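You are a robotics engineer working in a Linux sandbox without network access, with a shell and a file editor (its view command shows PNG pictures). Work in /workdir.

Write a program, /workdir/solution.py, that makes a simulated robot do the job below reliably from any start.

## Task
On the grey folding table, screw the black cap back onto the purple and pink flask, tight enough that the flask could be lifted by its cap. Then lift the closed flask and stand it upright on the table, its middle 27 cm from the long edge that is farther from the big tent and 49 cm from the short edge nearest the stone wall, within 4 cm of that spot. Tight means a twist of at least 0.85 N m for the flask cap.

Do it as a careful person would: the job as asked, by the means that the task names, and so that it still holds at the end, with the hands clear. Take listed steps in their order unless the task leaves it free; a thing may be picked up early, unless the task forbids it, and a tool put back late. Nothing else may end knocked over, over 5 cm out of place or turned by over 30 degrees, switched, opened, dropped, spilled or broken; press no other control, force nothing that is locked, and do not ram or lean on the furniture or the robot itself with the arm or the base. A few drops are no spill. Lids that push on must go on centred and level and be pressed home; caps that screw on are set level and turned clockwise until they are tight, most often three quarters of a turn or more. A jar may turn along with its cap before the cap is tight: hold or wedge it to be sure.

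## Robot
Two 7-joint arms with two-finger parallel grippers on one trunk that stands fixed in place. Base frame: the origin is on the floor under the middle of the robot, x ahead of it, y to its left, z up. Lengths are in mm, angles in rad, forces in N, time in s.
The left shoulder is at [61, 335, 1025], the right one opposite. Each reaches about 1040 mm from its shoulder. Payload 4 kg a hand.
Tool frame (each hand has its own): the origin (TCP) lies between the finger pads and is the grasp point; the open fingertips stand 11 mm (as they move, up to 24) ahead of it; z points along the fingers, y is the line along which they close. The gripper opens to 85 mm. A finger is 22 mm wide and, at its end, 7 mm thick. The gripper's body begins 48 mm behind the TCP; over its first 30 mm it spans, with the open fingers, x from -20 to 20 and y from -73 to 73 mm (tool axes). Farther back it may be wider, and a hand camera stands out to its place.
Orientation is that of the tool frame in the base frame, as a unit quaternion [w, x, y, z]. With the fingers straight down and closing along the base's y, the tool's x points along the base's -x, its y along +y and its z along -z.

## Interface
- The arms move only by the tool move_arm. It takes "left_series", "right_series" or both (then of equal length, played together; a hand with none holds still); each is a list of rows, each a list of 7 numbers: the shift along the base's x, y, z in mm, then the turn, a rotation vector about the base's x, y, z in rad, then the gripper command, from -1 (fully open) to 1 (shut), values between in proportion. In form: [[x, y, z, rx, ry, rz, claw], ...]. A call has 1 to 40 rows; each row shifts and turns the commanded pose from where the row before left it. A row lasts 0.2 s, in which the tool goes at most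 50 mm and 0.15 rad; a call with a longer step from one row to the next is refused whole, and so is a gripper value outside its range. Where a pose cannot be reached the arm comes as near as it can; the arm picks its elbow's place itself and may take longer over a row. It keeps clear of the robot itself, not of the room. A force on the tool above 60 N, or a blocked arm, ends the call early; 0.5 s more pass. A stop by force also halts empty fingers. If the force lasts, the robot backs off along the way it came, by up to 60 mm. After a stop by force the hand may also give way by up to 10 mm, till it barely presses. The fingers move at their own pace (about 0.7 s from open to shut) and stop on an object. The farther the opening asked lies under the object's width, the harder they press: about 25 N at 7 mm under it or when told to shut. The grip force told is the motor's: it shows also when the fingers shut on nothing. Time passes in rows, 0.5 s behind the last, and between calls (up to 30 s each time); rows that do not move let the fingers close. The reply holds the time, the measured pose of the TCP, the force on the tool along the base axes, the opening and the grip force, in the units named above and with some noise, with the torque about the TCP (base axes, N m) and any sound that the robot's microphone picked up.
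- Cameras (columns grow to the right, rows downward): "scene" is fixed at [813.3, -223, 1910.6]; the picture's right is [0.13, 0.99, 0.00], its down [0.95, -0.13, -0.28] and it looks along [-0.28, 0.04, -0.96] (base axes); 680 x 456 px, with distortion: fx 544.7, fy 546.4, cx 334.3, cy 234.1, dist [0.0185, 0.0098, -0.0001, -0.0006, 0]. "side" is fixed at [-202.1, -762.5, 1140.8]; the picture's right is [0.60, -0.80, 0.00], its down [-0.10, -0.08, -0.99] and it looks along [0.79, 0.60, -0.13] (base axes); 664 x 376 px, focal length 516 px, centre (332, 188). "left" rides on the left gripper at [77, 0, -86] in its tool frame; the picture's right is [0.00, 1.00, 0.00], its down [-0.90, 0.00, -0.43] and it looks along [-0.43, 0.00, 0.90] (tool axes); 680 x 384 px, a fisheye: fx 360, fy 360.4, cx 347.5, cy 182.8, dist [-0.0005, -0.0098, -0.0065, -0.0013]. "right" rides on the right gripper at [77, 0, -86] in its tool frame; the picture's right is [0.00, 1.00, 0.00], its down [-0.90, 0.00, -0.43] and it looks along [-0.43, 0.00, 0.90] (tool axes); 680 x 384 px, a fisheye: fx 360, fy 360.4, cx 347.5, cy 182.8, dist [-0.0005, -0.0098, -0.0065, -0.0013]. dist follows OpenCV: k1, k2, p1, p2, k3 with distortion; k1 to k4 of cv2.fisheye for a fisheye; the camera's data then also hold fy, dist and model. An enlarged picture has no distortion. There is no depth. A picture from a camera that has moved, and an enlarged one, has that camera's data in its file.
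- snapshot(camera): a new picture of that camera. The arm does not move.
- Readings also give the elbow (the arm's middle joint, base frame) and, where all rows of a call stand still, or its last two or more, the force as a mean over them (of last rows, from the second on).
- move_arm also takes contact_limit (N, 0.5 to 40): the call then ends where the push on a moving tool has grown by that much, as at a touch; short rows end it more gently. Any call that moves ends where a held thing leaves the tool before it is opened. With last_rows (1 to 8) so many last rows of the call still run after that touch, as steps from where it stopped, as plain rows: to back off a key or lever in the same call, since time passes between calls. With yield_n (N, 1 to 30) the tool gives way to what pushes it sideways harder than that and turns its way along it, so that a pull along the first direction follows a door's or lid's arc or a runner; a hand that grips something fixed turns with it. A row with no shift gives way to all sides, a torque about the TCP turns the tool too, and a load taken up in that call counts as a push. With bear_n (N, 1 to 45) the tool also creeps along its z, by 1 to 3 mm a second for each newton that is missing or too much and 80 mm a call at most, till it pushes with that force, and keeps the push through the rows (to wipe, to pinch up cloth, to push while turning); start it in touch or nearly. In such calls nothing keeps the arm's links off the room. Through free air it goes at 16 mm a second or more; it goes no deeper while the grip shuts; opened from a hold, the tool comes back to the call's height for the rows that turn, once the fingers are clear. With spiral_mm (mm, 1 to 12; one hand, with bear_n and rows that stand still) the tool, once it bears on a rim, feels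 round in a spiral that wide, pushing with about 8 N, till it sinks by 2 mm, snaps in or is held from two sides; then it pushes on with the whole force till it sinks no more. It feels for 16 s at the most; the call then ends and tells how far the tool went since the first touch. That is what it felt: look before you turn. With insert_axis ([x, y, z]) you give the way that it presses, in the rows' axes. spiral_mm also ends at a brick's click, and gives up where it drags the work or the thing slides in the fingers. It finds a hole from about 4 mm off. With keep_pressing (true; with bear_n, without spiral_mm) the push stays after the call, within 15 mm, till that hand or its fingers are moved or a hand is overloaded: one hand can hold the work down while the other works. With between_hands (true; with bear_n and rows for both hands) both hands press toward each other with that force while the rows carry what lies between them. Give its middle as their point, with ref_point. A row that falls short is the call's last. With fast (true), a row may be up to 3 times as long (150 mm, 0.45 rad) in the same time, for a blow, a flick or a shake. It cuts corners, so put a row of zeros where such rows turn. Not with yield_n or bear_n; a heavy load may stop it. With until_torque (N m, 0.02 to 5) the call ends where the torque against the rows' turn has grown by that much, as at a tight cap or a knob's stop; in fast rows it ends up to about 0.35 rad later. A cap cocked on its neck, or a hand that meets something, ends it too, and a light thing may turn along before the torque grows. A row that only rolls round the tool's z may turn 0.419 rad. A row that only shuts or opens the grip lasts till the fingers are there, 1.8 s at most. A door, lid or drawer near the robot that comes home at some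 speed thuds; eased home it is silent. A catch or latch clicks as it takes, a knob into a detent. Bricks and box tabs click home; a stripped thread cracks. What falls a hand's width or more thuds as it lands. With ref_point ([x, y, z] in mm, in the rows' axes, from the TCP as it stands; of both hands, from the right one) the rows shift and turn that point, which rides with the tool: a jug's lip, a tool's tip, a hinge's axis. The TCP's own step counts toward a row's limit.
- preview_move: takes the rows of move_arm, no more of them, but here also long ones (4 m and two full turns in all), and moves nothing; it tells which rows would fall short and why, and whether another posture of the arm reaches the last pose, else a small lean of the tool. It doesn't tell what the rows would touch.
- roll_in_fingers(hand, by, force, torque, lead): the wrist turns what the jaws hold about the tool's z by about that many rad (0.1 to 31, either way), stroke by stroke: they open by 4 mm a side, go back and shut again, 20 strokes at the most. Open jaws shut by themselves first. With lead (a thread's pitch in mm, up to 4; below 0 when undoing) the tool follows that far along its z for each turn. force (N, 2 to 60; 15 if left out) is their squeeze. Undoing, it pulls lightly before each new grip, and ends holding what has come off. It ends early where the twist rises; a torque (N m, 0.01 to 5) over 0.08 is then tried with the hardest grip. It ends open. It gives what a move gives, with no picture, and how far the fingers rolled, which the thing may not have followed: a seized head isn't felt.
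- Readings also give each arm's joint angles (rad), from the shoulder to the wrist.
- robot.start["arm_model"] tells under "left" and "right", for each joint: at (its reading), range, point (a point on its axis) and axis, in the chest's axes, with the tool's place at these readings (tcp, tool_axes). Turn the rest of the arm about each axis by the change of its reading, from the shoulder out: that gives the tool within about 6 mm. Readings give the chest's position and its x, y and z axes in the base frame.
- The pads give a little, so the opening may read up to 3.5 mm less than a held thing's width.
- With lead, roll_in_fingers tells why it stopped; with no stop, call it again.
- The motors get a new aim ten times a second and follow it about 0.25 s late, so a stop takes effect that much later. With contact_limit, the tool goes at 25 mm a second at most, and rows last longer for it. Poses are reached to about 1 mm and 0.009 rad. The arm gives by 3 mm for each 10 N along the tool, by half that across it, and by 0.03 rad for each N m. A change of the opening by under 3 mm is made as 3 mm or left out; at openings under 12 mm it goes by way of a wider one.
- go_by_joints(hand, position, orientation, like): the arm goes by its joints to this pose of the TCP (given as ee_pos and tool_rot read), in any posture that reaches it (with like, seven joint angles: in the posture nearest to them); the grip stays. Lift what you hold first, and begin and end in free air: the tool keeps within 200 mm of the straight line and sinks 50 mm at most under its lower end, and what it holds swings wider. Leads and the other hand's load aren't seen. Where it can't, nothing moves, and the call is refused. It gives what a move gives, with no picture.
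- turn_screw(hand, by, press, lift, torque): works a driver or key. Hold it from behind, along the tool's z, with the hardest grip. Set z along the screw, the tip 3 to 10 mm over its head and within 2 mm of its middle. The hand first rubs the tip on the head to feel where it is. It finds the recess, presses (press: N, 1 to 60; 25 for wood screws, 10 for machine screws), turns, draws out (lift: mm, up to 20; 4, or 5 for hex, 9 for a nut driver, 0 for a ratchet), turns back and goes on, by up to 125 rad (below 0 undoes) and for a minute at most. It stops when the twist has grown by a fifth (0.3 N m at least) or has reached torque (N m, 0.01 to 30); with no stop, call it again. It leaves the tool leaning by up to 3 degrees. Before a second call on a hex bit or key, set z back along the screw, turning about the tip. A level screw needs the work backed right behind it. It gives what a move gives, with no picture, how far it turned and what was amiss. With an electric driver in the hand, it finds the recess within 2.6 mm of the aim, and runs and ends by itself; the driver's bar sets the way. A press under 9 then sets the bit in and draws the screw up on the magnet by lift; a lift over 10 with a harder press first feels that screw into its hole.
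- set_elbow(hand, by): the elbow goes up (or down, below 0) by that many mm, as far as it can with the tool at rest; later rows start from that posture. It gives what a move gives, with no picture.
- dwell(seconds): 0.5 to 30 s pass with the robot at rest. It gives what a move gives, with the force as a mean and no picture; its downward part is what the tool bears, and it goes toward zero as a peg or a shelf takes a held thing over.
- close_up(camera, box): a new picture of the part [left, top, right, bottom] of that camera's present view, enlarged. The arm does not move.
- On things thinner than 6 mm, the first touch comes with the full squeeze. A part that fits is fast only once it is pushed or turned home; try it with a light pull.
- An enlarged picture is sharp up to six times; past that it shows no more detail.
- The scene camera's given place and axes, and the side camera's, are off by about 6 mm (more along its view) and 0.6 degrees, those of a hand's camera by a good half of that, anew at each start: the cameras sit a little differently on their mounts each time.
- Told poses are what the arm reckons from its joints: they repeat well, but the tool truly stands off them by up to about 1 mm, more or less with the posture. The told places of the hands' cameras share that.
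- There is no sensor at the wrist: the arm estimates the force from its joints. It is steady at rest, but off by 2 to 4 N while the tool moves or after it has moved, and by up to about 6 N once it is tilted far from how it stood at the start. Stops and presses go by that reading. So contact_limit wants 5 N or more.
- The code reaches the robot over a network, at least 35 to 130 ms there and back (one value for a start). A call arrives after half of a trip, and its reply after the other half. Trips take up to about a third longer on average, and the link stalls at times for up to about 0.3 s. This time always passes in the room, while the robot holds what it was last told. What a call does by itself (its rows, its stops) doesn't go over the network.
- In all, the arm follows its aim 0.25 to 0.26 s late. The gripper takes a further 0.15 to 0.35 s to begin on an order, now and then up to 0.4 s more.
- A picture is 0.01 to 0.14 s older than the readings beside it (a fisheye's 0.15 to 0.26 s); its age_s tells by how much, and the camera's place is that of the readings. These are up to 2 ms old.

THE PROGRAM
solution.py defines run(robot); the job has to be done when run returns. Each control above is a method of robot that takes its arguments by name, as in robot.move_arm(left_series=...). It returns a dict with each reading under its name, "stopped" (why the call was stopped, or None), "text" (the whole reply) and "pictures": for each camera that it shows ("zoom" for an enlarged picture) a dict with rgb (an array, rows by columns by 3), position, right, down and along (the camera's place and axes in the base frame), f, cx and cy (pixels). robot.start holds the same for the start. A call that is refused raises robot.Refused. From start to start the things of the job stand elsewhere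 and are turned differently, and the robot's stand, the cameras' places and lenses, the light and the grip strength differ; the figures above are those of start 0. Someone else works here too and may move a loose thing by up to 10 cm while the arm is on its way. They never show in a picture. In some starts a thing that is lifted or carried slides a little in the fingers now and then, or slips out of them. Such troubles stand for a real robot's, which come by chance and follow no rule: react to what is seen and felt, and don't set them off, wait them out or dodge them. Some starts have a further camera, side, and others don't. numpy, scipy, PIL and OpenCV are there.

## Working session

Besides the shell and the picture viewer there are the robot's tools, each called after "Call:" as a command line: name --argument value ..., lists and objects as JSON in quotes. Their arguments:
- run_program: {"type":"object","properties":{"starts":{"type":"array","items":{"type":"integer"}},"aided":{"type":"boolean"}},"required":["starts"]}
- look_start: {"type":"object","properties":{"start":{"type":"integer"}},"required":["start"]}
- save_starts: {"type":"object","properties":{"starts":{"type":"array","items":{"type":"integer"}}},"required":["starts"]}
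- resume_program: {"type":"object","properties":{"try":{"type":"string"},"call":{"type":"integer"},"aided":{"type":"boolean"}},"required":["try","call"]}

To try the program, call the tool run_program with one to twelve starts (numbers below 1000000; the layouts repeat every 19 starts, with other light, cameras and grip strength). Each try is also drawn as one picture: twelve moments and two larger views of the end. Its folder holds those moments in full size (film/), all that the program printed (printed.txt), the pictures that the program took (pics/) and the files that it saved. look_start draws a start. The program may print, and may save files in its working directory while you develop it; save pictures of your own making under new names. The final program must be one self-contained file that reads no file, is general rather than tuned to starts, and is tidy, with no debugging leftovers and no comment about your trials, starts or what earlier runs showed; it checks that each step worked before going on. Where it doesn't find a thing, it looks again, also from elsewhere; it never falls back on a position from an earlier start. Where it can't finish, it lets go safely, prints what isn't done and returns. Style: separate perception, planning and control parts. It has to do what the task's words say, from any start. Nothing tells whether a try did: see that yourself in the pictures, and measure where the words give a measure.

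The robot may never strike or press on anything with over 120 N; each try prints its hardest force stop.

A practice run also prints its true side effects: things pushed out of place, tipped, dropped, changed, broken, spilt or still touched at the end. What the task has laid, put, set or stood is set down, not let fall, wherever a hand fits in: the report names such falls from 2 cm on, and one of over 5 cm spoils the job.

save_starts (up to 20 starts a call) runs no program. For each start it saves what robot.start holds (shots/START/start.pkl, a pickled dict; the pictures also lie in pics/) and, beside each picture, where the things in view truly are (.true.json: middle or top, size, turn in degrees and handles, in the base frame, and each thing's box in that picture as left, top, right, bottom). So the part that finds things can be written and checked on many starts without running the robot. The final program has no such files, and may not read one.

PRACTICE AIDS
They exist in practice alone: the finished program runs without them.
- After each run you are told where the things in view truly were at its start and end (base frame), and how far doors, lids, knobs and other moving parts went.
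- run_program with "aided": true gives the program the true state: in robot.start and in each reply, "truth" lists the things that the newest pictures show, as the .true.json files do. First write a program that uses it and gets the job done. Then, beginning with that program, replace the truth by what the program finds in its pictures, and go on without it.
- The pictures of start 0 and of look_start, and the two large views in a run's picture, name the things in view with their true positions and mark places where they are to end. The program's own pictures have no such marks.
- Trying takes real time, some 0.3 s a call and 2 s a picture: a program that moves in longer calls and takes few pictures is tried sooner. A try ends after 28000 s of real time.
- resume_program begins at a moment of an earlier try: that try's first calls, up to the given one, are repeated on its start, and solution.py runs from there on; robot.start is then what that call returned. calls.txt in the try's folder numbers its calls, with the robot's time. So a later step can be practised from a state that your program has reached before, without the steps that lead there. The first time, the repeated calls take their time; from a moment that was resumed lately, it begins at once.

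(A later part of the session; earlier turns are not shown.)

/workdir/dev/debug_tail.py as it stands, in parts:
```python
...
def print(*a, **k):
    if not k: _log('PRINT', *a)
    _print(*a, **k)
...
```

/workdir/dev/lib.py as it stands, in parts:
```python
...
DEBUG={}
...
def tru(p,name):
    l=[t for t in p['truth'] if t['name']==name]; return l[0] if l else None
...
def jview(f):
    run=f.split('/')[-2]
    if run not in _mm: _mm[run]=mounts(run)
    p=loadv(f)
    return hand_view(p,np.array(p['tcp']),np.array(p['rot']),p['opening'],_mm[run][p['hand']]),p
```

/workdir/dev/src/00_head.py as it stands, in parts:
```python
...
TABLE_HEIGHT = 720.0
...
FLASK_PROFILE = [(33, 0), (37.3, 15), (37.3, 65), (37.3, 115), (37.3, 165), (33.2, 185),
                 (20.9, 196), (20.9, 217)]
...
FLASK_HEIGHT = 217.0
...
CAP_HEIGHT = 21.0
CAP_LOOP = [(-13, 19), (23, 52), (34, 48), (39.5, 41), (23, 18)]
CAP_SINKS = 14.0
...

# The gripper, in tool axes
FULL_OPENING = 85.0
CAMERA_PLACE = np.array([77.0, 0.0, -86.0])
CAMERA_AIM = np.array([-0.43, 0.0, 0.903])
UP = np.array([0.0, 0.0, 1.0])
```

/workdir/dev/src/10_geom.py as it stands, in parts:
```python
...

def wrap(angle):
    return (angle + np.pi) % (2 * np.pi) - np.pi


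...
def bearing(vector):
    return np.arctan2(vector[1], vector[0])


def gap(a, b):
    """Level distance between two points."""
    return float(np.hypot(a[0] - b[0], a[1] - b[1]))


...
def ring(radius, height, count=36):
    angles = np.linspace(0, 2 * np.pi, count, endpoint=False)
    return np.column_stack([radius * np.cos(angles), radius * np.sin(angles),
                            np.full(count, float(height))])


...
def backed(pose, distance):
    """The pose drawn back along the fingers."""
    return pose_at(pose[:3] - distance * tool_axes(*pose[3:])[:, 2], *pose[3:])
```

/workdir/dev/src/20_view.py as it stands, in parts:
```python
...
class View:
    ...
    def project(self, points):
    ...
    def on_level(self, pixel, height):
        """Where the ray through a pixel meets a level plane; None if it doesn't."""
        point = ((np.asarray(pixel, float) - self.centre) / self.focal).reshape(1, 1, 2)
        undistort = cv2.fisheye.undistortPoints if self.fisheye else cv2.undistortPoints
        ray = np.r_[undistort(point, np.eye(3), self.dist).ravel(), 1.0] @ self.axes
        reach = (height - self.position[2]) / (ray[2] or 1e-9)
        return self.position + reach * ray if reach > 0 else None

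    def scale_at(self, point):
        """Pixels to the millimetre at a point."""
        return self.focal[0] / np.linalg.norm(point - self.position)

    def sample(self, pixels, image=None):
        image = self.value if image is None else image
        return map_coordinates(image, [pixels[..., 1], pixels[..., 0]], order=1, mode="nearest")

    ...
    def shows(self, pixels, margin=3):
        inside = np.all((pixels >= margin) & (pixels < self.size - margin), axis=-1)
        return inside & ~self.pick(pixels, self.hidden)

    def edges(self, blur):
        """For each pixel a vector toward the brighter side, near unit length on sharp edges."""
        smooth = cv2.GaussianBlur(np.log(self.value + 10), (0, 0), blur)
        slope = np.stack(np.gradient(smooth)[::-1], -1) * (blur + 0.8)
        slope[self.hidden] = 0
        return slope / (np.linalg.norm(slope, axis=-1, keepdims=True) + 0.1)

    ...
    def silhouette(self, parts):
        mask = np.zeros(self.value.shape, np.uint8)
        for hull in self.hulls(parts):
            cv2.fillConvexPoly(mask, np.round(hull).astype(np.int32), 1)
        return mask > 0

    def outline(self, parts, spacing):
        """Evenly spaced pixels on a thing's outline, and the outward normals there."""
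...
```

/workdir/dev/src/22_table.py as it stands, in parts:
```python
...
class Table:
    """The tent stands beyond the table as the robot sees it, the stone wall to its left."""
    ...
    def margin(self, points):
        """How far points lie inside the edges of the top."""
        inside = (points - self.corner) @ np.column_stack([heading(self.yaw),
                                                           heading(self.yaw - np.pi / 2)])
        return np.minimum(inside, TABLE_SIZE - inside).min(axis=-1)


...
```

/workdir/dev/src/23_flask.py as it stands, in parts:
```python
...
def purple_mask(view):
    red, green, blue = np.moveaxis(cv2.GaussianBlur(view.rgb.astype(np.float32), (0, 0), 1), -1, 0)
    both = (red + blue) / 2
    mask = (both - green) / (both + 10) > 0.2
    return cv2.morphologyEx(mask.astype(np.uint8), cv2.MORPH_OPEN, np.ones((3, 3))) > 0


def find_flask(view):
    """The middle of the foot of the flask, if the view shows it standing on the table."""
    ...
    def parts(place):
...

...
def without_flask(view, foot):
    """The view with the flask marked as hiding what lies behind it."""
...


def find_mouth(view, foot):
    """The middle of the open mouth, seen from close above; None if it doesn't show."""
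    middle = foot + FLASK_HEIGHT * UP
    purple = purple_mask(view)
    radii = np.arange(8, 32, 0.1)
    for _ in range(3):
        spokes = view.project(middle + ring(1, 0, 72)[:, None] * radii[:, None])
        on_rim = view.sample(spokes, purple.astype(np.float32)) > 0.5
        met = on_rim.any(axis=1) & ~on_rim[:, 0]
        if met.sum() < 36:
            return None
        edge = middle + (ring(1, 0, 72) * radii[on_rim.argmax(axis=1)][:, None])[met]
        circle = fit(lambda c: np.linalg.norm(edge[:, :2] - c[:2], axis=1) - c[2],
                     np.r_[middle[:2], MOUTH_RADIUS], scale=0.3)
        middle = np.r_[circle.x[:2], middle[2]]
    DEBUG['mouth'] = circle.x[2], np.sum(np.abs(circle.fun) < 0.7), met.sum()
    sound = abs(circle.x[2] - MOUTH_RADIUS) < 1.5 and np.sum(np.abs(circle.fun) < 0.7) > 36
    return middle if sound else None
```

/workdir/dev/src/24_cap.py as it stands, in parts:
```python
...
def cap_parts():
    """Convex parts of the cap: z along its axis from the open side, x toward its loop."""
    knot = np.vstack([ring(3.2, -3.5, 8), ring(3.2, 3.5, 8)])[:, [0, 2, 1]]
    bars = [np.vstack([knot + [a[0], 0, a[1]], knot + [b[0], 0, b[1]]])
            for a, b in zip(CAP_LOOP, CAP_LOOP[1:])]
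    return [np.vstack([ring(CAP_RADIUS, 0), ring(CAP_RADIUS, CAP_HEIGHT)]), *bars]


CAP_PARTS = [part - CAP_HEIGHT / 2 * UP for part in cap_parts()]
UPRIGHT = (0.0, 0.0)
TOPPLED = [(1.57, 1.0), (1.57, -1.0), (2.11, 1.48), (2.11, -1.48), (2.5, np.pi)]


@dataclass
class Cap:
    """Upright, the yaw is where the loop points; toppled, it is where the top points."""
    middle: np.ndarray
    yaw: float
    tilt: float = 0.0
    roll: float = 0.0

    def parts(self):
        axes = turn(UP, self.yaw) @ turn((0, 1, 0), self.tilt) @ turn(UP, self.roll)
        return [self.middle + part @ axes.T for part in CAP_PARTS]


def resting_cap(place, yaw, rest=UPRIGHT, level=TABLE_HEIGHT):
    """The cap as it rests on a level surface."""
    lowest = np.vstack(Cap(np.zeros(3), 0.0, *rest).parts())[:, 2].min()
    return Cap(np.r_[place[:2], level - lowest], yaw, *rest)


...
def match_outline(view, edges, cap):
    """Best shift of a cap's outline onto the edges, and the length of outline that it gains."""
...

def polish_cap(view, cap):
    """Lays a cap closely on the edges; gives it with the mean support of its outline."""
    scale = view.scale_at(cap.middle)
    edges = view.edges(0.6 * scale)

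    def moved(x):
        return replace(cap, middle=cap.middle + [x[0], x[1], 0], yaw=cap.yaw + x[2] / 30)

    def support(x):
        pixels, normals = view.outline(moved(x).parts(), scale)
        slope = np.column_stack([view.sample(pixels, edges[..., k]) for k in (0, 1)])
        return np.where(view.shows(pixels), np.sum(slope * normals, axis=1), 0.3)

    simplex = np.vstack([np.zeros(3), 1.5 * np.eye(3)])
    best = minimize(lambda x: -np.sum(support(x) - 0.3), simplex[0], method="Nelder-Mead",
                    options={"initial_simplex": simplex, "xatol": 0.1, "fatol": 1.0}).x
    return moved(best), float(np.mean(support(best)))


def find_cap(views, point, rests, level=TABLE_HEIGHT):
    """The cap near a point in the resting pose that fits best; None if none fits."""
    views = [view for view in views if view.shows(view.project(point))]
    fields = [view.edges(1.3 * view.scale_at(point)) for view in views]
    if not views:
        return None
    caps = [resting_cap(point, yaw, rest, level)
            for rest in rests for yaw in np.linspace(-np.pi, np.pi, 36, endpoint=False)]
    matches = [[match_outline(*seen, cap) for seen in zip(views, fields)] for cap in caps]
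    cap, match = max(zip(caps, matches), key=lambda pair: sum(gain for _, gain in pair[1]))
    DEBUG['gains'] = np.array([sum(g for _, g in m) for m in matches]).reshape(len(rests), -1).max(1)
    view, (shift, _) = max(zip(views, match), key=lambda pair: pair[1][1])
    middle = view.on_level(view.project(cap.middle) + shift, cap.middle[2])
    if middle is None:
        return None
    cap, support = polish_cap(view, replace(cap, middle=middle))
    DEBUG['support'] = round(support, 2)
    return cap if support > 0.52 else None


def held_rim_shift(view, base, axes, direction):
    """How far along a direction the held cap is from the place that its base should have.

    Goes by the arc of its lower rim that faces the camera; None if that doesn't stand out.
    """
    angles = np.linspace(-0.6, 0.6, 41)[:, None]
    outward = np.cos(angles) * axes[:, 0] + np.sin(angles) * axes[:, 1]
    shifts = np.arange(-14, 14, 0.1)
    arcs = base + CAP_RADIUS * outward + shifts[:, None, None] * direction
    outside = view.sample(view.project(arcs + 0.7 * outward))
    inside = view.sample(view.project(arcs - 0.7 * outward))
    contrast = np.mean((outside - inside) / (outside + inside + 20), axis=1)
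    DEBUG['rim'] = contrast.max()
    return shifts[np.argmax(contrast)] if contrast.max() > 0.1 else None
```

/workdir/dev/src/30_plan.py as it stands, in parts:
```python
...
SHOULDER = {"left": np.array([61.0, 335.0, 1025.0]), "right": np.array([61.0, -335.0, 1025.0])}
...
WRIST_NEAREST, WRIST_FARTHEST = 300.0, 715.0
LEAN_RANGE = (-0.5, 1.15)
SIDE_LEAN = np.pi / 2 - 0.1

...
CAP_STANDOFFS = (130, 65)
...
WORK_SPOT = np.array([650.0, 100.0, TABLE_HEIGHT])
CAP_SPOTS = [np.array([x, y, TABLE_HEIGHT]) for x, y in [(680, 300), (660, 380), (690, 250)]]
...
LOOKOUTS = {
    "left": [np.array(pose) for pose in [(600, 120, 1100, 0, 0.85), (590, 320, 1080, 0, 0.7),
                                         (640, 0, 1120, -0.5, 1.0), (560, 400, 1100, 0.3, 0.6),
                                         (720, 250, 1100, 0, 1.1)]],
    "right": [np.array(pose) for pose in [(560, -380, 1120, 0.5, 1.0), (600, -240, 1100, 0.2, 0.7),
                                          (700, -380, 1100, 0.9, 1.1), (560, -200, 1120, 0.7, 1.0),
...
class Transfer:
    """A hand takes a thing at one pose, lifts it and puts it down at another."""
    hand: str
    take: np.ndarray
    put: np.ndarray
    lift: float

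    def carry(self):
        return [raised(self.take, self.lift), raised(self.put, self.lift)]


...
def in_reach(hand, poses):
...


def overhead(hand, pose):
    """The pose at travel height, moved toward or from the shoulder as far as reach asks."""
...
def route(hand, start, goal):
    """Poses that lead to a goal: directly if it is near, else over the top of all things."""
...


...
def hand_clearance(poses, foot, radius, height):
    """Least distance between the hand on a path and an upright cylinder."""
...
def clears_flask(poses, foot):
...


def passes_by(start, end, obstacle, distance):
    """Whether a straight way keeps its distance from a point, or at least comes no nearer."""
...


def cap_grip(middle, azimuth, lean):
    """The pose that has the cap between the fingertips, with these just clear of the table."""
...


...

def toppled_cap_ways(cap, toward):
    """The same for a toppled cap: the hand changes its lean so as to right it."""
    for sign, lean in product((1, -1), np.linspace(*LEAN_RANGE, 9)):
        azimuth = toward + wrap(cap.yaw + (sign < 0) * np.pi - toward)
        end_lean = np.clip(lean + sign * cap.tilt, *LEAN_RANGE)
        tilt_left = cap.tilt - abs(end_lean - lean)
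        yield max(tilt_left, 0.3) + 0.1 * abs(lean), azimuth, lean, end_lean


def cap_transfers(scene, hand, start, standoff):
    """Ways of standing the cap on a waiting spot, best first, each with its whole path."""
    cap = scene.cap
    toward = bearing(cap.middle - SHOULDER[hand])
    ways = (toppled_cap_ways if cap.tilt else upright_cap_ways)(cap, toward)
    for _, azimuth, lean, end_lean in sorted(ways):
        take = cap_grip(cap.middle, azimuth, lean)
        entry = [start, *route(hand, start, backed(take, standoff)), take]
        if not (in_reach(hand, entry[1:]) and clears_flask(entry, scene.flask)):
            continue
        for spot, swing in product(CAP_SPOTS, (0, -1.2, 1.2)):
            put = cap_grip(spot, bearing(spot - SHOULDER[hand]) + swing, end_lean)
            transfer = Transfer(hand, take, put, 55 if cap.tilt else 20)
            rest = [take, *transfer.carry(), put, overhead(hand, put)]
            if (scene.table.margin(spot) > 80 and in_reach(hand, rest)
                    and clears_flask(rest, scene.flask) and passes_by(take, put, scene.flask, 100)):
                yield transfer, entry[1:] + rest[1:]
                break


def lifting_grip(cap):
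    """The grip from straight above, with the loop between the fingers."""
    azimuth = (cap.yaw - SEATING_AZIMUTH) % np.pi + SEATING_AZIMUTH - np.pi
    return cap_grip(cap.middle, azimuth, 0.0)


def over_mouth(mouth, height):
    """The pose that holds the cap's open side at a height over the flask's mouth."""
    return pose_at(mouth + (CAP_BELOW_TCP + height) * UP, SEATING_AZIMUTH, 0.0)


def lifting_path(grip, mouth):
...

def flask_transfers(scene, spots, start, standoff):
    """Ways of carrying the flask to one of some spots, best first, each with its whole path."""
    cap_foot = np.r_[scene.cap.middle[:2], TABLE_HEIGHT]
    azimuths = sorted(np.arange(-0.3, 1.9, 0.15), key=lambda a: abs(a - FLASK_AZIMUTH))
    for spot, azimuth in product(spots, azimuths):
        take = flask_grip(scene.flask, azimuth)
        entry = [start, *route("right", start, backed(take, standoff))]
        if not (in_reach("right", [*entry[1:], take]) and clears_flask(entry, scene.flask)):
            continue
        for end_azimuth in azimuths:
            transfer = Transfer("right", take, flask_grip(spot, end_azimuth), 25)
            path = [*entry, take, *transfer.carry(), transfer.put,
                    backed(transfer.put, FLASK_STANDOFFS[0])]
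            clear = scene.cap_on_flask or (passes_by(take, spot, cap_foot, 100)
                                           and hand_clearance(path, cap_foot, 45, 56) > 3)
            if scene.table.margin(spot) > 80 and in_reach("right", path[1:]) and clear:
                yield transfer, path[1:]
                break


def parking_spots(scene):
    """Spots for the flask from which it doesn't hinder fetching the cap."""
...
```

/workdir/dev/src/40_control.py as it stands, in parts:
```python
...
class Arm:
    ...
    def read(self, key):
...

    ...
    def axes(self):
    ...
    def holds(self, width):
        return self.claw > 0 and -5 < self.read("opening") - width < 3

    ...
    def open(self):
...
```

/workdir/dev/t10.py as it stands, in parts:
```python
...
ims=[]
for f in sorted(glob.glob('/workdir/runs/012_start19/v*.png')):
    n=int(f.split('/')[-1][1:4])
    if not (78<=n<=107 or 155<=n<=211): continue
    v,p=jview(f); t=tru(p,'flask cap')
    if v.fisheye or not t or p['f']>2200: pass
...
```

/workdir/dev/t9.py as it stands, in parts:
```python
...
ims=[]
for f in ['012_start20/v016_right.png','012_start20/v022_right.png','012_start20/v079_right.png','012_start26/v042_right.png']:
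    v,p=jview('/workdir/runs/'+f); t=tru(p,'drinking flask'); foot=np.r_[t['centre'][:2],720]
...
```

View /workdir/dev/o.png

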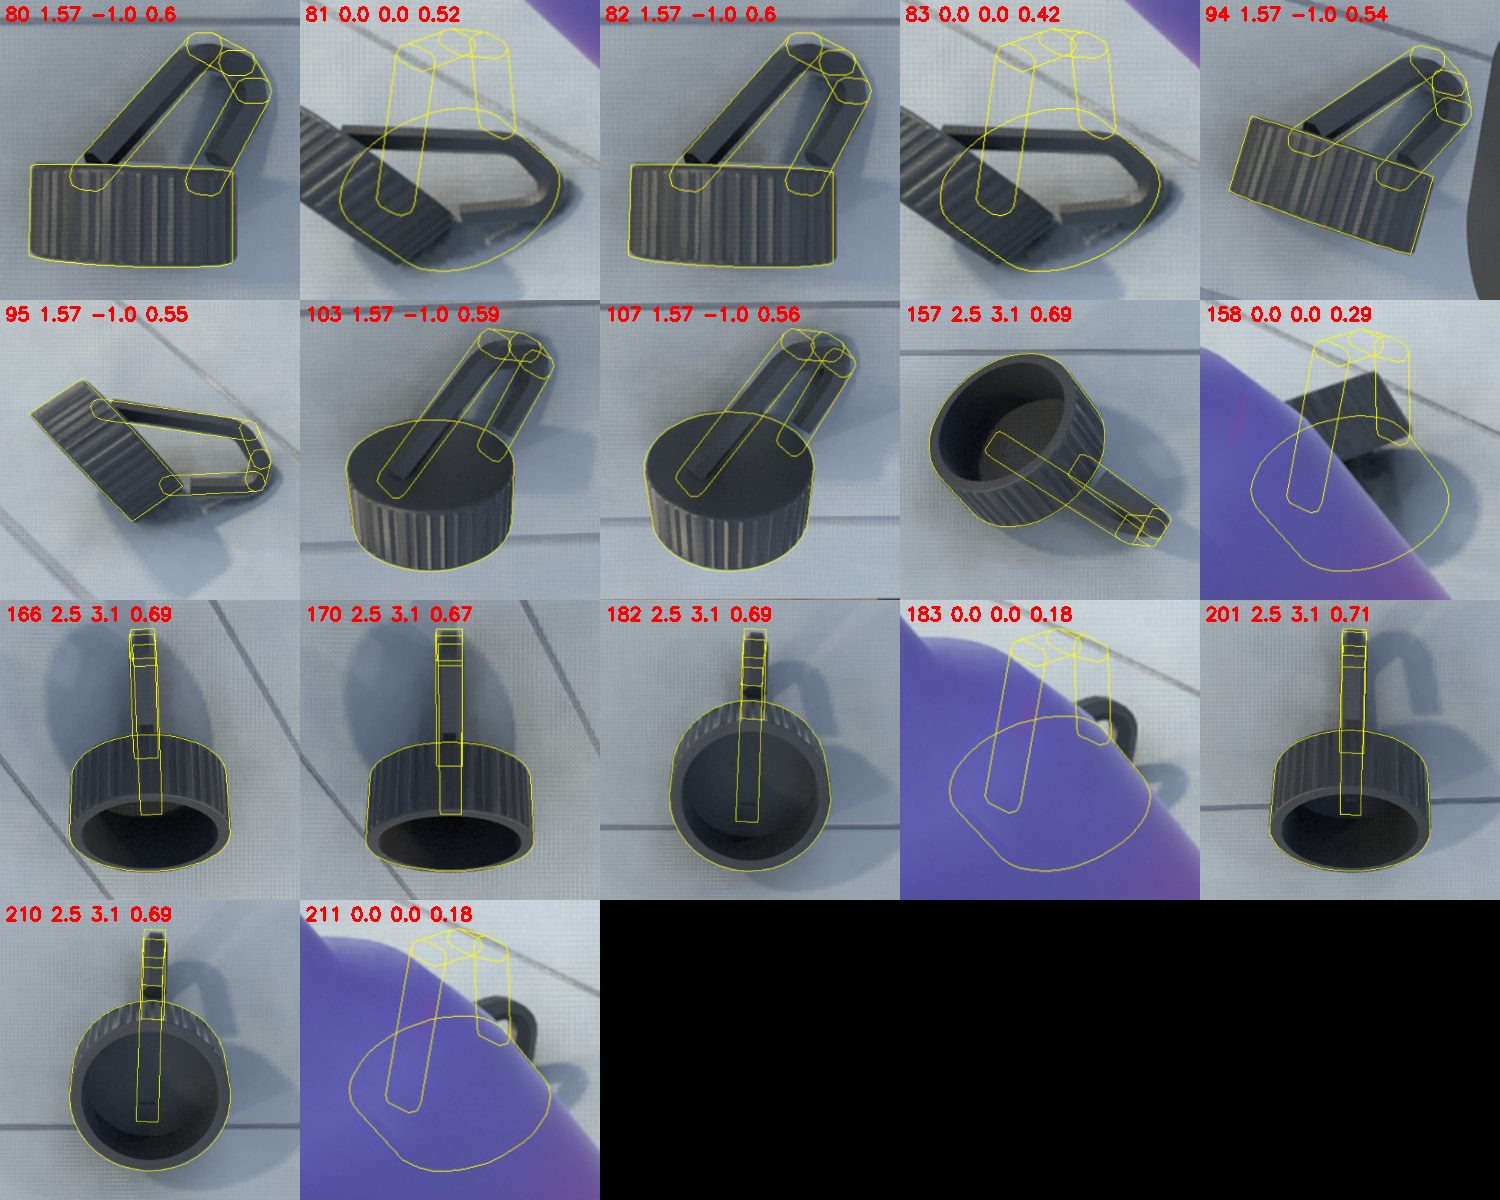

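```bash
cd /workdir/dev; cat > t11.py <<'E'
import lib
from lib import *
data=[]
for f in sorted(glob.glob('/workdir/runs/012_start19/v*.png')):
    n=int(f.split('/')[-1][1:4])
    if n in (80,94,95,103,107,157,166,182,201):
        v,p=jview(f); c=np.array(tru(p,'flask cap')['centre'])
        data.append([v,find_cap([v],c,TOPPLED),n])
for run in ('012_start19','012_start20','012_start25','012_start26'):
    k=0
    for f in sorted(glob.glob(f'/workdir/runs/{run}/v*.png')):
        v,p=jview(f); t=tru(p,'flask cap')
        if v.fisheye or not t or t['tilt'] or t['centre'][2]>760 or p['opening']<80: continue
        c=np.array(t['centre'])
        if not v.shows(v.project(c),60): continue
        cap=find_cap([v],c,[UPRIGHT])
        if cap and DEBUG['support']>0.6 and k<5 and (p['hand']=='right' or k%2==0 or True): data.append([v,cap,f[-22:]]); k+=1
print(len(data))
for d in data: d.append(d[0].edges(0.6*d[0].scale_at(d[1].middle)))
def setmodel(x):
    loop=x[:10].reshape(5,2); r,w=x[10:12]
    knot=np.vstack([ring(r,-w,8),ring(r,w,8)])[:,[0,2,1]]
    bars=[np.vstack([knot+[a[0],0,a[1]],knot+[b[0],0,b[1]]]) for a,b in zip(loop,loop[1:])]
    lib.CAP_PARTS=[q-CAP_HEIGHT/2*UP for q in [np.vstack([ring(25,0),ring(25,21)]),*bars]]
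def posed(cap,x):
    if cap.tilt==0: return cap
    rest=(1.57,-x[12]/20) if cap.tilt<2 else (x[13]/20,np.pi)
    return resting_cap(cap.middle,cap.yaw,rest)
def sup(d,x):
    v,cap,_,e=d; cap=posed(cap,x)
    pix,nor=v.outline(cap.parts(),v.scale_at(cap.middle))
    s=np.column_stack([v.sample(pix,e[...,k]) for k in (0,1)])
    return np.mean(np.sum(s*nor,1))
def cost(x):
    setmodel(x); return -sum(sup(d,x)*(2 if d[1].tilt else 1) for d in data)
x=np.r_[np.ravel(CAP_LOOP),3.2,3.5,20,50].astype(float)
for it in range(3):
    best=cost(x)
    for step in (1.0,0.5,0.25):
        for k in range(len(x)):
            for sg in (1,-1):
                while True:
                    y=x.copy(); y[k]+=sg*step*(0.4 if k in(10,11) else 1); c=cost(y)
                    if c<best: best,x=c,y
                    else: break
    setmodel(x)
    for d in data: d[1],s=polish_cap(d[0],posed(d[1],x))
    print(x,np.array([sup(d,x) for d in data]))
E
time python t11.py
```

```text
29
[-15.5   19.    22.25  50.    34.75  47.5   39.25  40.25  24.    18.     2.8    3.3   19.75  50.25] [0.7  0.66 0.64 0.65 0.64 0.71 0.69 0.71 0.7  0.72 0.69 0.7  0.73 0.68 0.76 0.69 0.72 0.75 0.68 0.71 0.63 0.66 0.73 0.66 0.71 0.68 0.68 0.73 0.73]
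[-14.5   19.    20.25  49.    34.75  47.25  39.25  39.75  23.75  17.25   2.6    3.3   19.75  50.5 ] [0.71 0.7  0.65 0.69 0.66 0.71 0.7  0.72 0.71 0.72 0.69 0.71 0.73 0.68 0.76 0.69 0.72 0.75 0.68 0.72 0.64 0.66 0.74 0.66 0.72 0.68 0.68 0.74 0.73]
[-14.5   19.    20.25  49.    34.75  47.    39.25  39.75  23.75  17.25   2.6    3.3   19.75  50.5 ] [0.71 0.7  0.65 0.69 0.66 0.71 0.7  0.72 0.71 0.72 0.69 0.71 0.73 0.68 0.76 0.69 0.72 0.75 0.68 0.72 0.64 0.66 0.74 0.66 0.71 0.68 0.68 0.73 0.73]
real	0m40.462s
user	0m38.898s
sys	0m1.023s
```

```bash
cd /workdir/dev; python - <<'E'
def sub(p,a,b):
    s=open(p).read(); assert s.count(a)==1,(p,a,s.count(a)); open(p,'w').write(s.replace(a,b))
sub('src/00_head.py',"CAP_LOOP = [(-13, 19), (23, 52), (34, 48), (39.5, 41), (23, 18)]","CAP_LOOP = [(-14.5, 19), (20.3, 49), (34.7, 47), (39.3, 39.8), (23.8, 17.3)]")
sub('src/00_head.py','''# The gripper, in tool axes
FULL_OPENING = 85.0
CAMERA_PLACE = np.array([77.0, 0.0, -86.0])
CAMERA_AIM = np.array([-0.43, 0.0, 0.903])
UP = np.array([0.0, 0.0, 1.0])
''','''# Where a hand's camera looks, in tool axes
CAMERA_AIM = np.array([-0.43, 0.0, 0.903])
''')
sub('src/10_geom.py','def wrap(angle):','UP = np.array([0.0, 0.0, 1.0])\n\n\ndef wrap(angle):')
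sub('src/24_cap.py',"ring(3.2, -3.5, 8), ring(3.2, 3.5, 8)","ring(2.6, -3.3, 8), ring(2.6, 3.3, 8)")
sub('src/24_cap.py',"UPRIGHT = (0.0, 0.0)\nTOPPLED = [(1.57, 1.0), (1.57, -1.0), (2.11, 1.48), (2.11, -1.48), (2.5, np.pi)]",
"\n# The (tilt, roll) in which the cap can rest\nUPRIGHT = (0.0, 0.0)\nTOPPLED = [(1.57, 0.99), (1.57, -0.99), (2.11, 1.48), (2.11, -1.48), (2.52, np.pi)]")
sub('src/24_cap.py',"    roll: float = 0.0\n","    roll: float = 0.0\n    support: float = 0.0\n")
sub('src/24_cap.py','''        return [self.middle + part @ axes.T for part in CAP_PARTS]
''','''        return [self.middle + part @ axes.T for part in CAP_PARTS]

    def lies_like(self, other):
        return (self.tilt == other.tilt and gap(self.middle, other.middle) < 12
                and abs(wrap(self.yaw - other.yaw)) < 0.25)
''')
s=open('src/24_cap.py').read()
a=s.index('def polish_cap'); b=s.index('def held_rim_shift')
s=s[:a]+'''def polish_cap(view, cap):
    """Lays a cap closely on the edges, and notes how well they support its outline."""
    scale = view.scale_at(cap.middle)
    edges = view.edges(0.6 * scale)

    def moved(x):
        return replace(cap, middle=cap.middle + [x[0], x[1], 0], yaw=cap.yaw + x[2] / 30)

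    def support(x):
        pixels, normals = view.outline(moved(x).parts(), scale)
        slope = np.column_stack([view.sample(pixels, edges[..., k]) for k in (0, 1)])
        return np.where(view.shows(pixels), np.sum(slope * normals, axis=1), 0.3)

    simplex = np.vstack([np.zeros(3), 1.5 * np.eye(3)])
    best = minimize(lambda x: -np.sum(support(x) - 0.3), simplex[0], method="Nelder-Mead",
                    options={"initial_simplex": simplex, "xatol": 0.1, "fatol": 1.0}).x
    return replace(moved(best), support=float(np.mean(support(best))))


def match_rest(view, edges, point, rest, level):
    """The cap in one resting pose, roughly laid on the edges near a point, with its gain."""
    caps = [resting_cap(point, yaw, rest, level) for yaw in np.arange(-np.pi, np.pi, np.pi / 18)]
    cap, shift, gain = max(((cap, *match_outline(view, edges, cap)) for cap in caps),
                           key=lambda match: match[2])
    middle = view.on_level(view.project(cap.middle) + shift, cap.middle[2])
    return (cap, -np.inf) if middle is None else (replace(cap, middle=middle), gain)


def find_cap(views, point, rests=(UPRIGHT, *TOPPLED), level=TABLE_HEIGHT, least_support=0.55):
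    """The cap near a point in the resting pose that fits best; None if none fits."""
    caps = []
    for view in views:
        if view.shows(view.project(point)):
            edges = view.edges(1.3 * view.scale_at(point))
            matches = [match_rest(view, edges, point, rest, level) for rest in rests]
            best_gain = max(gain for _, gain in matches)
            caps += [polish_cap(view, cap) for cap, gain in matches if gain > 0.6 * best_gain]
    DEBUG['support'] = [(cap.tilt, round(cap.support, 2)) for cap in caps]
    return max((cap for cap in caps if cap.support > least_support),
               key=lambda cap: cap.support, default=None)


'''+s[b:]
open('src/24_cap.py','w').write(s)
sub('src/23_flask.py','def find_mouth(view, foot):','''def wears_cap(view, foot):
    """Whether the neck of the flask is covered, in a view that shows it."""
    radius = FLASK_PROFILE[-1][0]
    neck = view.silhouette([foot + np.vstack([ring(radius, FLASK_HEIGHT - 10),
                                              ring(radius, FLASK_HEIGHT)])])
    DEBUG['neck'] = np.mean(purple_mask(view)[neck])
    return np.mean(purple_mask(view)[neck]) < 0.15


def find_mouth(view, foot):''')
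E
cat > t12.py <<'E'
from lib import *
import time
rng=np.random.default_rng(0)
for run in ('012_start19','012_start20','012_start25','012_start26'):
    for f in sorted(glob.glob(f'/workdir/runs/{run}/v*.png')):
        v,p=jview(f); t=tru(p,'flask cap'); fl=tru(p,'drinking flask')
        if v.fisheye and fl and p['tcp'][2]>1050:
            foot=find_flask(v)
            if foot is not None and v.shows(v.project(foot+217*UP),20): wears_cap(v,foot); print('     neck',f[-22:],round(DEBUG['neck'],2),(foot-fl['centre'])[:2])
        if v.fisheye or not t or t['centre'][2]>760 or p['opening']<80 or int(f.split('/')[-1][1:4])>215: continue
        c=np.array(t['centre'])
        if not v.shows(v.project(c),60): continue
        if fl and p['tcp'][2]>1050: v=without_flask(v,np.r_[fl['centre'][:2],720])
        t0=time.process_time(); cap=find_cap([v],c+[*rng.normal(0,4,2),-10])
        print(f[-22:],t['tilt'],t['yaw'],'->',cap and (cap.tilt,round(np.degrees(cap.yaw))),DEBUG['support'],round(time.process_time()-t0,1))
E
python t12.py
```

```text
     neck start19/v004_right.png 0.94 [-3.39  0.4 ]
start19/v005_right.png 0 180.0 -> (0.0, -180) [(0.0, 0.72), (1.57, 0.69), (2.11, 0.57), (2.11, 0.63), (2.52, 0.51)] 1.2
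_start19/v007_left.png 0 180.0 -> (0.0, -180) [(0.0, 0.69), (2.11, 0.47), (2.52, 0.5)] 1.0
     neck start19/v008_right.png 0.93 [-3.31  0.31]
_start19/v010_left.png 0 180.0 -> (0.0, -180) [(0.0, 0.71)] 1.5
start19/v011_right.png 0 180.0 -> (0.0, -179) [(0.0, 0.73), (1.57, 0.58)] 1.5
     neck start19/v016_right.png 0.93 [-3.31  0.29]
_start19/v019_left.png 0 180.0 -> (0.0, -180) [(0.0, 0.68), (2.52, 0.39)] 1.6
_start19/v023_left.png 0 180.0 -> (0.0, -180) [(0.0, 0.73)] 1.5
     neck start19/v032_right.png 0.94 [-3.36  0.41]
_start19/v034_left.png 0 -174.0 -> (0.0, -174) [(0.0, 0.66), (2.52, 0.37)] 1.4
start19/v035_right.png 0 -174.0 -> (0.0, -174) [(0.0, 0.73)] 1.5
_start19/v061_left.png 0 -174.0 -> (0.0, -174) [(0.0, 0.67), (2.52, 0.45)] 1.5
_start19/v064_left.png 0 -174.0 -> (0.0, -174) [(0.0, 0.7)] 1.4
     neck start19/v078_right.png 0.55 [-0.62  3.36]
     neck _start19/v079_left.png 0.45 [-1.68  3.49]
_start19/v080_left.png 90 -92.0 -> (1.57, -1) [(1.57, 0.71)] 1.4
start19/v081_right.png 90 -92.0 -> (1.57, -1) [(1.57, 0.66)] 1.6
_start19/v082_left.png 90 -92.0 -> (1.57, -1) [(1.57, 0.71)] 1.3
start19/v083_right.png 90 -92.0 -> (1.57, -1) [(1.57, 0.66)] 1.5
     neck start19/v092_right.png 0.42 [-0.59  3.18]
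     neck _start19/v093_left.png 0.45 [-1.91  3.25]
_start19/v094_left.png 90 -92.0 -> (1.57, -1) [(1.57, 0.7)] 1.3
start19/v095_right.png 90 -92.0 -> (1.57, -2) [(1.57, 0.65)] 1.2
     neck start19/v100_right.png 0.38 [-0.5  3. ]
_start19/v103_left.png 90 -92.0 -> (1.57, -1) [(1.57, 0.69)] 1.4
_start19/v107_left.png 90 -92.0 -> (1.57, -1) [(0.0, 0.27), (1.57, 0.63), (1.57, 0.66), (2.11, 0.33), (2.11, 0.36)] 1.6
     neck start19/v117_right.png 0.52 [-0.48  3.81]
     neck _start19/v118_left.png 0.44 [-1.31  3.11]
_start19/v119_left.png 0 -62.0 -> (0.0, -62) [(0.0, 0.67), (2.52, 0.45)] 1.4
start19/v120_right.png 0 -62.0 -> None [] 0.0
_start19/v138_left.png 0 -62.0 -> (0.0, -62) [(0.0, 0.69), (2.52, 0.44)] 1.4
_start19/v141_left.png 0 -62.0 -> (0.0, -61) [(0.0, 0.7), (2.52, 0.39)] 1.4
     neck start19/v155_right.png 0.53 [0.4 3.2]
     neck _start19/v156_left.png 0.43 [-1.18  3.24]
_start19/v157_left.png 145 -121.0 -> (2.52, -121) [(0.0, 0.53), (2.52, 0.71)] 1.5
start19/v158_right.png 145 -121.0 -> None [] 0.0
     neck start19/v163_right.png 0.52 [0.55 3.24]
_start19/v166_left.png 145 -121.0 -> (2.52, -120) [(2.52, 0.7)] 1.2
_start19/v170_left.png 145 -121.0 -> (2.52, -121) [(0.0, 0.44), (2.11, 0.36), (2.11, 0.37), (2.52, 0.68)] 1.5
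     neck start19/v180_right.png 0.53 [0.19 3.79]
     neck _start19/v181_left.png 0.42 [-1.11  3.33]
_start19/v182_left.png 145 -4.0 -> (2.52, -3) [(0.0, 0.59), (2.52, 0.72)] 1.4
start19/v183_right.png 145 -4.0 -> None [] 0.0
_start19/v201_left.png 145 -4.0 -> (2.52, -3) [(0.0, 0.47), (2.52, 0.71)] 1.4
     neck start19/v208_right.png 0.5 [0.58 4.78]
     neck _start19/v209_left.png 0.45 [-1.17  3.58]
_start19/v210_left.png 145 -4.0 -> (2.52, -3) [(0.0, 0.59), (2.52, 0.72)] 1.4
start19/v211_right.png 145 -4.0 -> None [] 0.0
     neck start19/v236_right.png 0.59 [0.64 2.97]
     neck _start19/v237_left.png 0.41 [-0.83  2.41]
     neck start19/v264_right.png 0.58 [-0.05  3.69]
     neck _start19/v265_left.png 0.41 [-1.18  2.97]
     neck start19/v292_right.png 0.54 [0.13 2.85]
     neck _start19/v293_left.png 0.44 [-1.18  3.28]
     neck start19/v320_right.png 0.54 [-0.35  2.54]
     neck _start19/v321_left.png 0.4 [-1.45  2.4 ]
     neck start20/v004_right.png 0.8 [-0.37 -5.72]
start20/v005_right.png 0 180.0 -> (0.0, -180) [(0.0, 0.76), (1.57, 0.73), (1.57, 0.61), (2.11, 0.59), (2.11, 0.65), (2.52, 0.48)] 1.2
_start20/v007_left.png 0 180.0 -> (0.0, -180) [(0.0, 0.69), (2.11, 0.49), (2.11, 0.47), (2.52, 0.51)] 1.1
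     neck start20/v008_right.png 0.77 [-0.34 -5.56]
_start20/v010_left.png 0 180.0 -> (0.0, -180) [(0.0, 0.72)] 1.4
start20/v011_right.png 0 180.0 -> (0.0, -180) [(0.0, 0.75), (1.57, 0.66)] 1.3
     neck start20/v032_right.png 0.55 [-0.47 -2.28]
     neck start20/v042_right.png 0.54 [-0.52 -2.39]
_start20/v045_left.png 0 180.0 -> (0.0, -180) [(0.0, 0.68), (2.52, 0.4)] 1.2
_start20/v049_left.png 0 180.0 -> (0.0, -180) [(0.0, 0.73)] 1.3
     neck start20/v058_right.png 0.55 [-0.31 -2.29]
_start20/v060_left.png 0 -176.0 -> (0.0, -175) [(0.0, 0.66), (2.52, 0.38)] 1.4
start20/v061_right.png 0 -176.0 -> (0.0, -168) [(0.0, 0.64)] 1.4
_start20/v087_left.png 0 -176.0 -> (0.0, -176) [(0.0, 0.68), (2.52, 0.43)] 1.3
_start20/v090_left.png 0 -176.0 -> (0.0, -177) [(0.0, 0.72), (2.52, 0.43)] 1.1
     neck start25/v004_right.png 0.73 [ -1.96 -13.14]
start25/v005_right.png 0 180.0 -> (0.0, -180) [(0.0, 0.71), (1.57, 0.62), (2.11, 0.55), (2.52, 0.5)] 1.1
_start25/v007_left.png 0 180.0 -> (0.0, -180) [(0.0, 0.63), (2.52, 0.51)] 1.0
     neck start25/v008_right.png 0.71 [ -1.98 -12.5 ]
_start25/v010_left.png 0 180.0 -> (0.0, -180) [(0.0, 0.66), (2.52, 0.42)] 1.4
start25/v011_right.png 0 180.0 -> (0.0, -180) [(0.0, 0.74)] 1.4
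_start25/v016_left.png 0 180.0 -> (0.0, -180) [(0.0, 0.66)] 1.3
_start25/v020_left.png 0 180.0 -> (0.0, -180) [(0.0, 0.7)] 1.4
     neck start25/v029_right.png 0.68 [ -2.   -10.75]
_start25/v031_left.png 0 -177.0 -> (0.0, -178) [(0.0, 0.65)] 1.5
start25/v032_right.png 0 -177.0 -> (0.0, -178) [(0.0, 0.77)] 1.4
_start25/v058_left.png 0 -177.0 -> (0.0, -179) [(0.0, 0.68), (2.52, 0.51)] 1.5
_start25/v061_left.png 0 -177.0 -> (0.0, -178) [(0.0, 0.71), (2.52, 0.45)] 1.2
     neck start26/v004_right.png 0.57 [-1.56  2.82]
start26/v005_right.png 0 180.0 -> (0.0, -181) [(0.0, 0.71), (1.57, 0.61), (2.11, 0.56)] 1.1
_start26/v007_left.png 0 180.0 -> (0.0, -180) [(0.0, 0.68), (2.52, 0.5)] 1.0
     neck start26/v008_right.png 0.59 [-1.46  2.69]
_start26/v010_left.png 0 180.0 -> (0.0, -180) [(0.0, 0.68), (2.52, 0.43)] 1.5
start26/v011_right.png 0 180.0 -> (0.0, -180) [(0.0, 0.74)] 1.5
_start26/v016_left.png 0 180.0 -> (0.0, -180) [(0.0, 0.74), (2.52, 0.47)] 1.3
_start26/v020_left.png 0 180.0 -> (0.0, -180) [(0.0, 0.73)] 1.4
     neck start26/v029_right.png 0.65 [-1.62  2.46]
     neck _start26/v030_left.png 0.7 [1.52 4.66]
_start26/v031_left.png 0 -178.0 -> (0.0, -177) [(0.0, 0.67)] 1.5
start26/v032_right.png 0 -178.0 -> (0.0, -179) [(0.0, 0.72)] 1.4
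_start26/v058_left.png 0 -178.0 -> (0.0, -178) [(0.0, 0.68), (2.52, 0.47)] 1.5
_start26/v061_left.png 0 -178.0 -> (0.0, -177) [(0.0, 0.71), (2.52, 0.48)] 1.5
```

```bash
cd /workdir/dev; cat > ed.py <<'E'
def sub(p,a,b):
    p='/workdir/dev/src/'+p
    s=open(p).read(); assert s.count(a)==1,(p,a,s.count(a)); open(p,'w').write(s.replace(a,b))
def between(p,a,b,new):
    p='/workdir/dev/src/'+p
    s=open(p).read(); i=s.index(a); j=s.index(b,i) if b else len(s); open(p,'w').write(s[:i]+new+s[j:])
E
python - <<'E'
from ed import *
between('24_cap.py','def find_cap','def held_rim_shift','''def fit_rests(view, point, rests, level):
    """The cap in each of some resting poses; the promising ones are polished."""
    edges = view.edges(1.3 * view.scale_at(point))
    matches = [match_rest(view, edges, point, rest, level) for rest in rests]
    best_gain = max(gain for _, gain in matches)
    return [polish_cap(view, cap) if gain > 0.6 * best_gain else cap for cap, gain in matches]


def find_cap(views, point, rests=(UPRIGHT, *TOPPLED), level=TABLE_HEIGHT, least_support=0.55):
    """The cap near a point, in the resting pose that fits all views best; None if none fits."""
    fits = [fit_rests(view, point, rests, level)
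            for view in views if view.shows(view.project(point))]
    alike = max(zip(*fits), default=(),
                key=lambda caps: sum(max(cap.support, 0.45) for cap in caps))
    DEBUG['support'] = np.array([[cap.support for cap in caps] for caps in fits]).round(2).tolist()
    return max((cap for cap in alike if cap.support > least_support), default=None,
               key=lambda cap: cap.support)


''')
sub('30_plan.py','LEAN_RANGE = (-0.5, 1.15)\n','LEAN_RANGE = (-0.5, 1.3)\nSELF_RIGHTING_TILT = 0.8\n')
between('30_plan.py','def toppled_cap_ways','def lifting_grip','''def toppled_cap_ways(cap, toward):
    """The same for a toppled cap: a change of lean rights it, or else it is only moved."""
    for sign, lean in product((1, -1), np.linspace(*LEAN_RANGE, 10)):
        azimuth = toward + wrap(cap.yaw + (sign < 0) * np.pi - toward)
        end_lean = np.clip(lean + sign * cap.tilt, *LEAN_RANGE)
        tilt_left = cap.tilt - abs(end_lean - lean)
        if tilt_left < SELF_RIGHTING_TILT:
            yield max(tilt_left, 0.3) + 0.1 * abs(lean), azimuth, lean, end_lean
        yield 2 + abs(lean - 0.3), azimuth, lean, lean


def cap_transfers(scene, hand, start, standoff, must_stand=False):
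    """Ways of bringing the cap to a waiting spot, best first, each with its whole path.

    The cap ends upright or, failing that, lying so that the left hand can right it.
    """
    cap = scene.cap
    toward = bearing(cap.middle - SHOULDER[hand])
    ways = (toppled_cap_ways if cap.tilt else upright_cap_ways)(cap, toward)
    for _, azimuth, lean, end_lean in sorted(ways):
        stays_toppled = cap.tilt and lean == end_lean
        take = cap_grip(cap.middle, azimuth, lean)
        entry = [start, *route(hand, start, backed(take, standoff)), take]
        if (stays_toppled and must_stand) or not (in_reach(hand, entry[1:])
                                                  and clears_flask(entry, scene.flask)):
            continue
        for spot, swing in product(CAP_SPOTS, (0, -1.3, 1.3)):
            put = cap_grip(spot, bearing(spot - SHOULDER[hand]) + swing, end_lean)
            transfer = Transfer(hand, take, put, 55 if cap.tilt else 20)
            rest = [take, *transfer.carry(), put, overhead(hand, put)]
            moved = replace(cap, middle=np.r_[spot[:2], cap.middle[2]],
                            yaw=cap.yaw + put[3] - azimuth)
            if (scene.table.margin(spot) > 80 and in_reach(hand, rest)
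                    and clears_flask(rest, scene.flask) and passes_by(take, put, scene.flask, 100)
                    and (not stays_toppled or can_be_stood(replace(scene, cap=moved)))):
                yield transfer, entry[1:] + rest[1:]
                break


def can_be_stood(scene):
    return any(cap_transfers(scene, "left", LOOKOUTS["left"][1], CAP_STANDOFFS[0], True))


''')
sub('30_plan.py','''@dataclass
class Scene:
    table: Table
    flask: np.ndarray
    cap: Cap
    cap_on_flask: bool = False
''','''@dataclass
class Scene:
    """What is known of the things: the flask by its foot, the cap while it is on the table."""
    table: Table = None
    flask: np.ndarray = None
    cap: Cap = None
    cap_on_flask: bool = False
''')
sub('30_plan.py','''    cap_foot = np.r_[scene.cap.middle[:2], TABLE_HEIGHT]
''','')
sub('30_plan.py','''            clear = scene.cap_on_flask or (passes_by(take, spot, cap_foot, 100)
                                           and hand_clearance(path, cap_foot, 45, 56) > 3)
            if scene.table.margin(spot) > 80 and in_reach("right", path[1:]) and clear:
''','''            if (scene.table.margin(spot) > 80 and in_reach("right", path[1:])
                    and (scene.cap_on_flask or clears_cap(transfer, path, scene.cap))):
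''')
sub('30_plan.py','def flask_transfers(','''def clears_cap(transfer, path, cap):
    foot = np.r_[cap.middle[:2], TABLE_HEIGHT]
    return (passes_by(transfer.take, transfer.put, foot, 100)
            and hand_clearance(path, foot, 45, 56) > 3)


def flask_transfers(''')
sub('30_plan.py','''    hand: str
    take: np.ndarray''','''    take: np.ndarray''')
sub('30_plan.py','Transfer(hand, take, put','Transfer(take, put')
sub('30_plan.py','Transfer("right", take,','Transfer(take,')
E
cat > t13.py <<'E'
from lib import *
import time,collections
table=Table(np.array([477,689,720.]),0)
for flask in (WORK_SPOT,):
  for rest in (TOPPLED[0],TOPPLED[2],TOPPLED[4]):
    print('tilt',rest[0]); t0=time.process_time(); worst=0
    for x in (520,600,680,760,840,920):
        row=''
        for y in (600,500,400,300,200,100,0,-100):
            s=''
            for yaw in (0,1,2,3,-2,-1):
                if gap((x,y),flask)<70: s+=' '; continue
                t1=time.process_time()
                sc=Scene(table,flask,resting_cap(np.array([x,y]),yaw,rest)); c='.'
                for h in ('left','right'):
                    tr=next(cap_transfers(sc,h,LOOKOUTS[h][1],130),None)
                    if tr: c=h[0] if tr[0].take[4]==tr[0].put[4] else h[0].upper(); break
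                else:
                    c='p' if parking_spots(sc) else '.'
                worst=max(worst,time.process_time()-t1)
                s+=c
            row+=s+' | '
        print(x,row)
    print(worst)
E
time python t13.py
```

```text
tilt 1.57
520 LLLLLL | LLLLLL | LLLLLL | LLLLLL | LLLLLL | LLLLLL | pppppp | pppppp | 
600 LLLLLL | LLLLLL | LLLLLL | LLLLLL | LLLLLL |        | pppppp | pppppp | 
680 LLLLLL | LLLLLL | LLLLLL | LLLLLL | pLLplL |        | pppppp | pppppp | 
760 LL.LL. | LL.LLL | LLLLLL | LLLLLL | LpLLpL | pppppp | pppppp | pppppp | 
840 LL.LL. | LL.LL. | LL.LLl | LlLL.L | LpLL.L | ppLppL | lpLLpp | pppLpp | 
920 l..L.. | l..L.. | L..L.. | L..L.. | l..L.. | p..p.. | p..p.. | p..L.. | 
0.45202714600000005
tilt 2.11
520 LLLLLL | LLLLLL | LLLLLL | LLLLLL | LLLLLl | llLLLl | pppppp | pppppp | 
600 LLLLLL | LLLLLL | LLLLLL | LLLLLL | lLLLll |        | pppppp | pppppp | 
680 llLLLL | LLLLLL | LLLLLL | LLLLLL | pLLpll |        | pppppp | pppppp | 
760 ll.LL. | ll.LLl | llLLLl | llLLLl | lpLLpl | pppppp | pppppp | pppppp | 
840 ll.LL. | ll.LL. | ll.Lll | llLL.l | lpLL.l | ppLppl | ppLppp | pppppp | 
920 l..L.. | l..L.. | l..L.. | l..L.. | l..L.. | p..p.. | p..p.. | p..L.. | 
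0.3828225589999974
tilt 2.52
520 llLLLL | LLLLLL | LLLlLL | LLLlLl | lLLlLl | llLLLl | pppppp | pppppp | 
600 llLLLL | llLLLL | lLLLLL | lLLLLl | lLLLll |        | pppppp | pppppp | 
680 llLLLl | llLLLl | llLLLl | llLLll | plLpll |        | p.pppp | p.pppp | 
760 ll.LL. | ll.LLl | llLLLl | llLLll | lpLlpl | p.pppp | p.pppp | p.pppp | 
840 ll.Ll. | ll.Ll. | ll.Lll | lplL.l | l.LL.l | p.Lppl | p.lppp | p.pppp | 
920 l..L.. | l..L.. | l..L.. | l..L.. | l..L.. | p..p.. | p..p.. | ...L.. | 
0.44302179199999614
real	0m53.825s
user	0m53.791s
sys	0m0.064s
```

```bash
cd /workdir/dev; python - <<'E'
from ed import *
sub('30_plan.py','''        yield 2 + abs(lean - 0.3), azimuth, lean, lean
''','''        for skew in (0, -0.3, 0.3, -0.6, 0.6):
            yield 2 + abs(lean - 0.3) + 3 * abs(skew), azimuth + skew, lean, lean
''')
sub('40_control.py','-5 < self.read("opening") - width < 3','-5 < self.read("opening") - width < 8')
E
python t13.py | head -16
```

```text
tilt 1.57
520 LLLLLL | LLLLLL | LLLLLL | LLLLLL | LLLLLL | LLLLLL | pppppp | pppppp | 
600 LLLLLL | LLLLLL | LLLLLL | LLLLLL | LLLLLL |        | pppppp | pppppp | 
680 LLLLLL | LLLLLL | LLLLLL | LLLLLL | lLLllL |        | pppppp | pppppp | 
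760 LLlLLl | LLlLLL | LLLLLL | LLLLLL | LlLLlL | pppppp | pppppp | pppppp | 
840 LLlLLl | LLlLLl | LLlLLl | LlLLlL | LlLLpL | lpLlpL | lpLLpp | pppLpp | 
920 ll.Ll. | lllLll | LllLll | LllLll | lllLpl | lpllpl | ppllpp | pppLpp | 
1.2649472359999998
tilt 2.11
520 LLLLLL | LLLLLL | LLLLLL | LLLLLL | LLLLLl | llLLLl | pppppp | pppppp | 
600 LLLLLL | LLLLLL | LLLLLL | LLLLLL | lLLLll |        | pppppp | pppppp | 
680 llLLLL | LLLLLL | LLLLLL | LLLLLL | lLLlll |        | pppppp | pppppp | 
760 lllLLl | lllLLl | llLLLl | llLLLl | llLLll | pppppp | pppppp | pppppp | 
840 lllLLl | lllLLl | lllLll | llLLll | llLLpl | lpLlpl | ppLppp | pppppp | 
920 ll.Ll. | lllLll | lllLll | lllLll | lllLpl | lpllpl | ppllpp | pppLpp | 
1.2166285220000006
```

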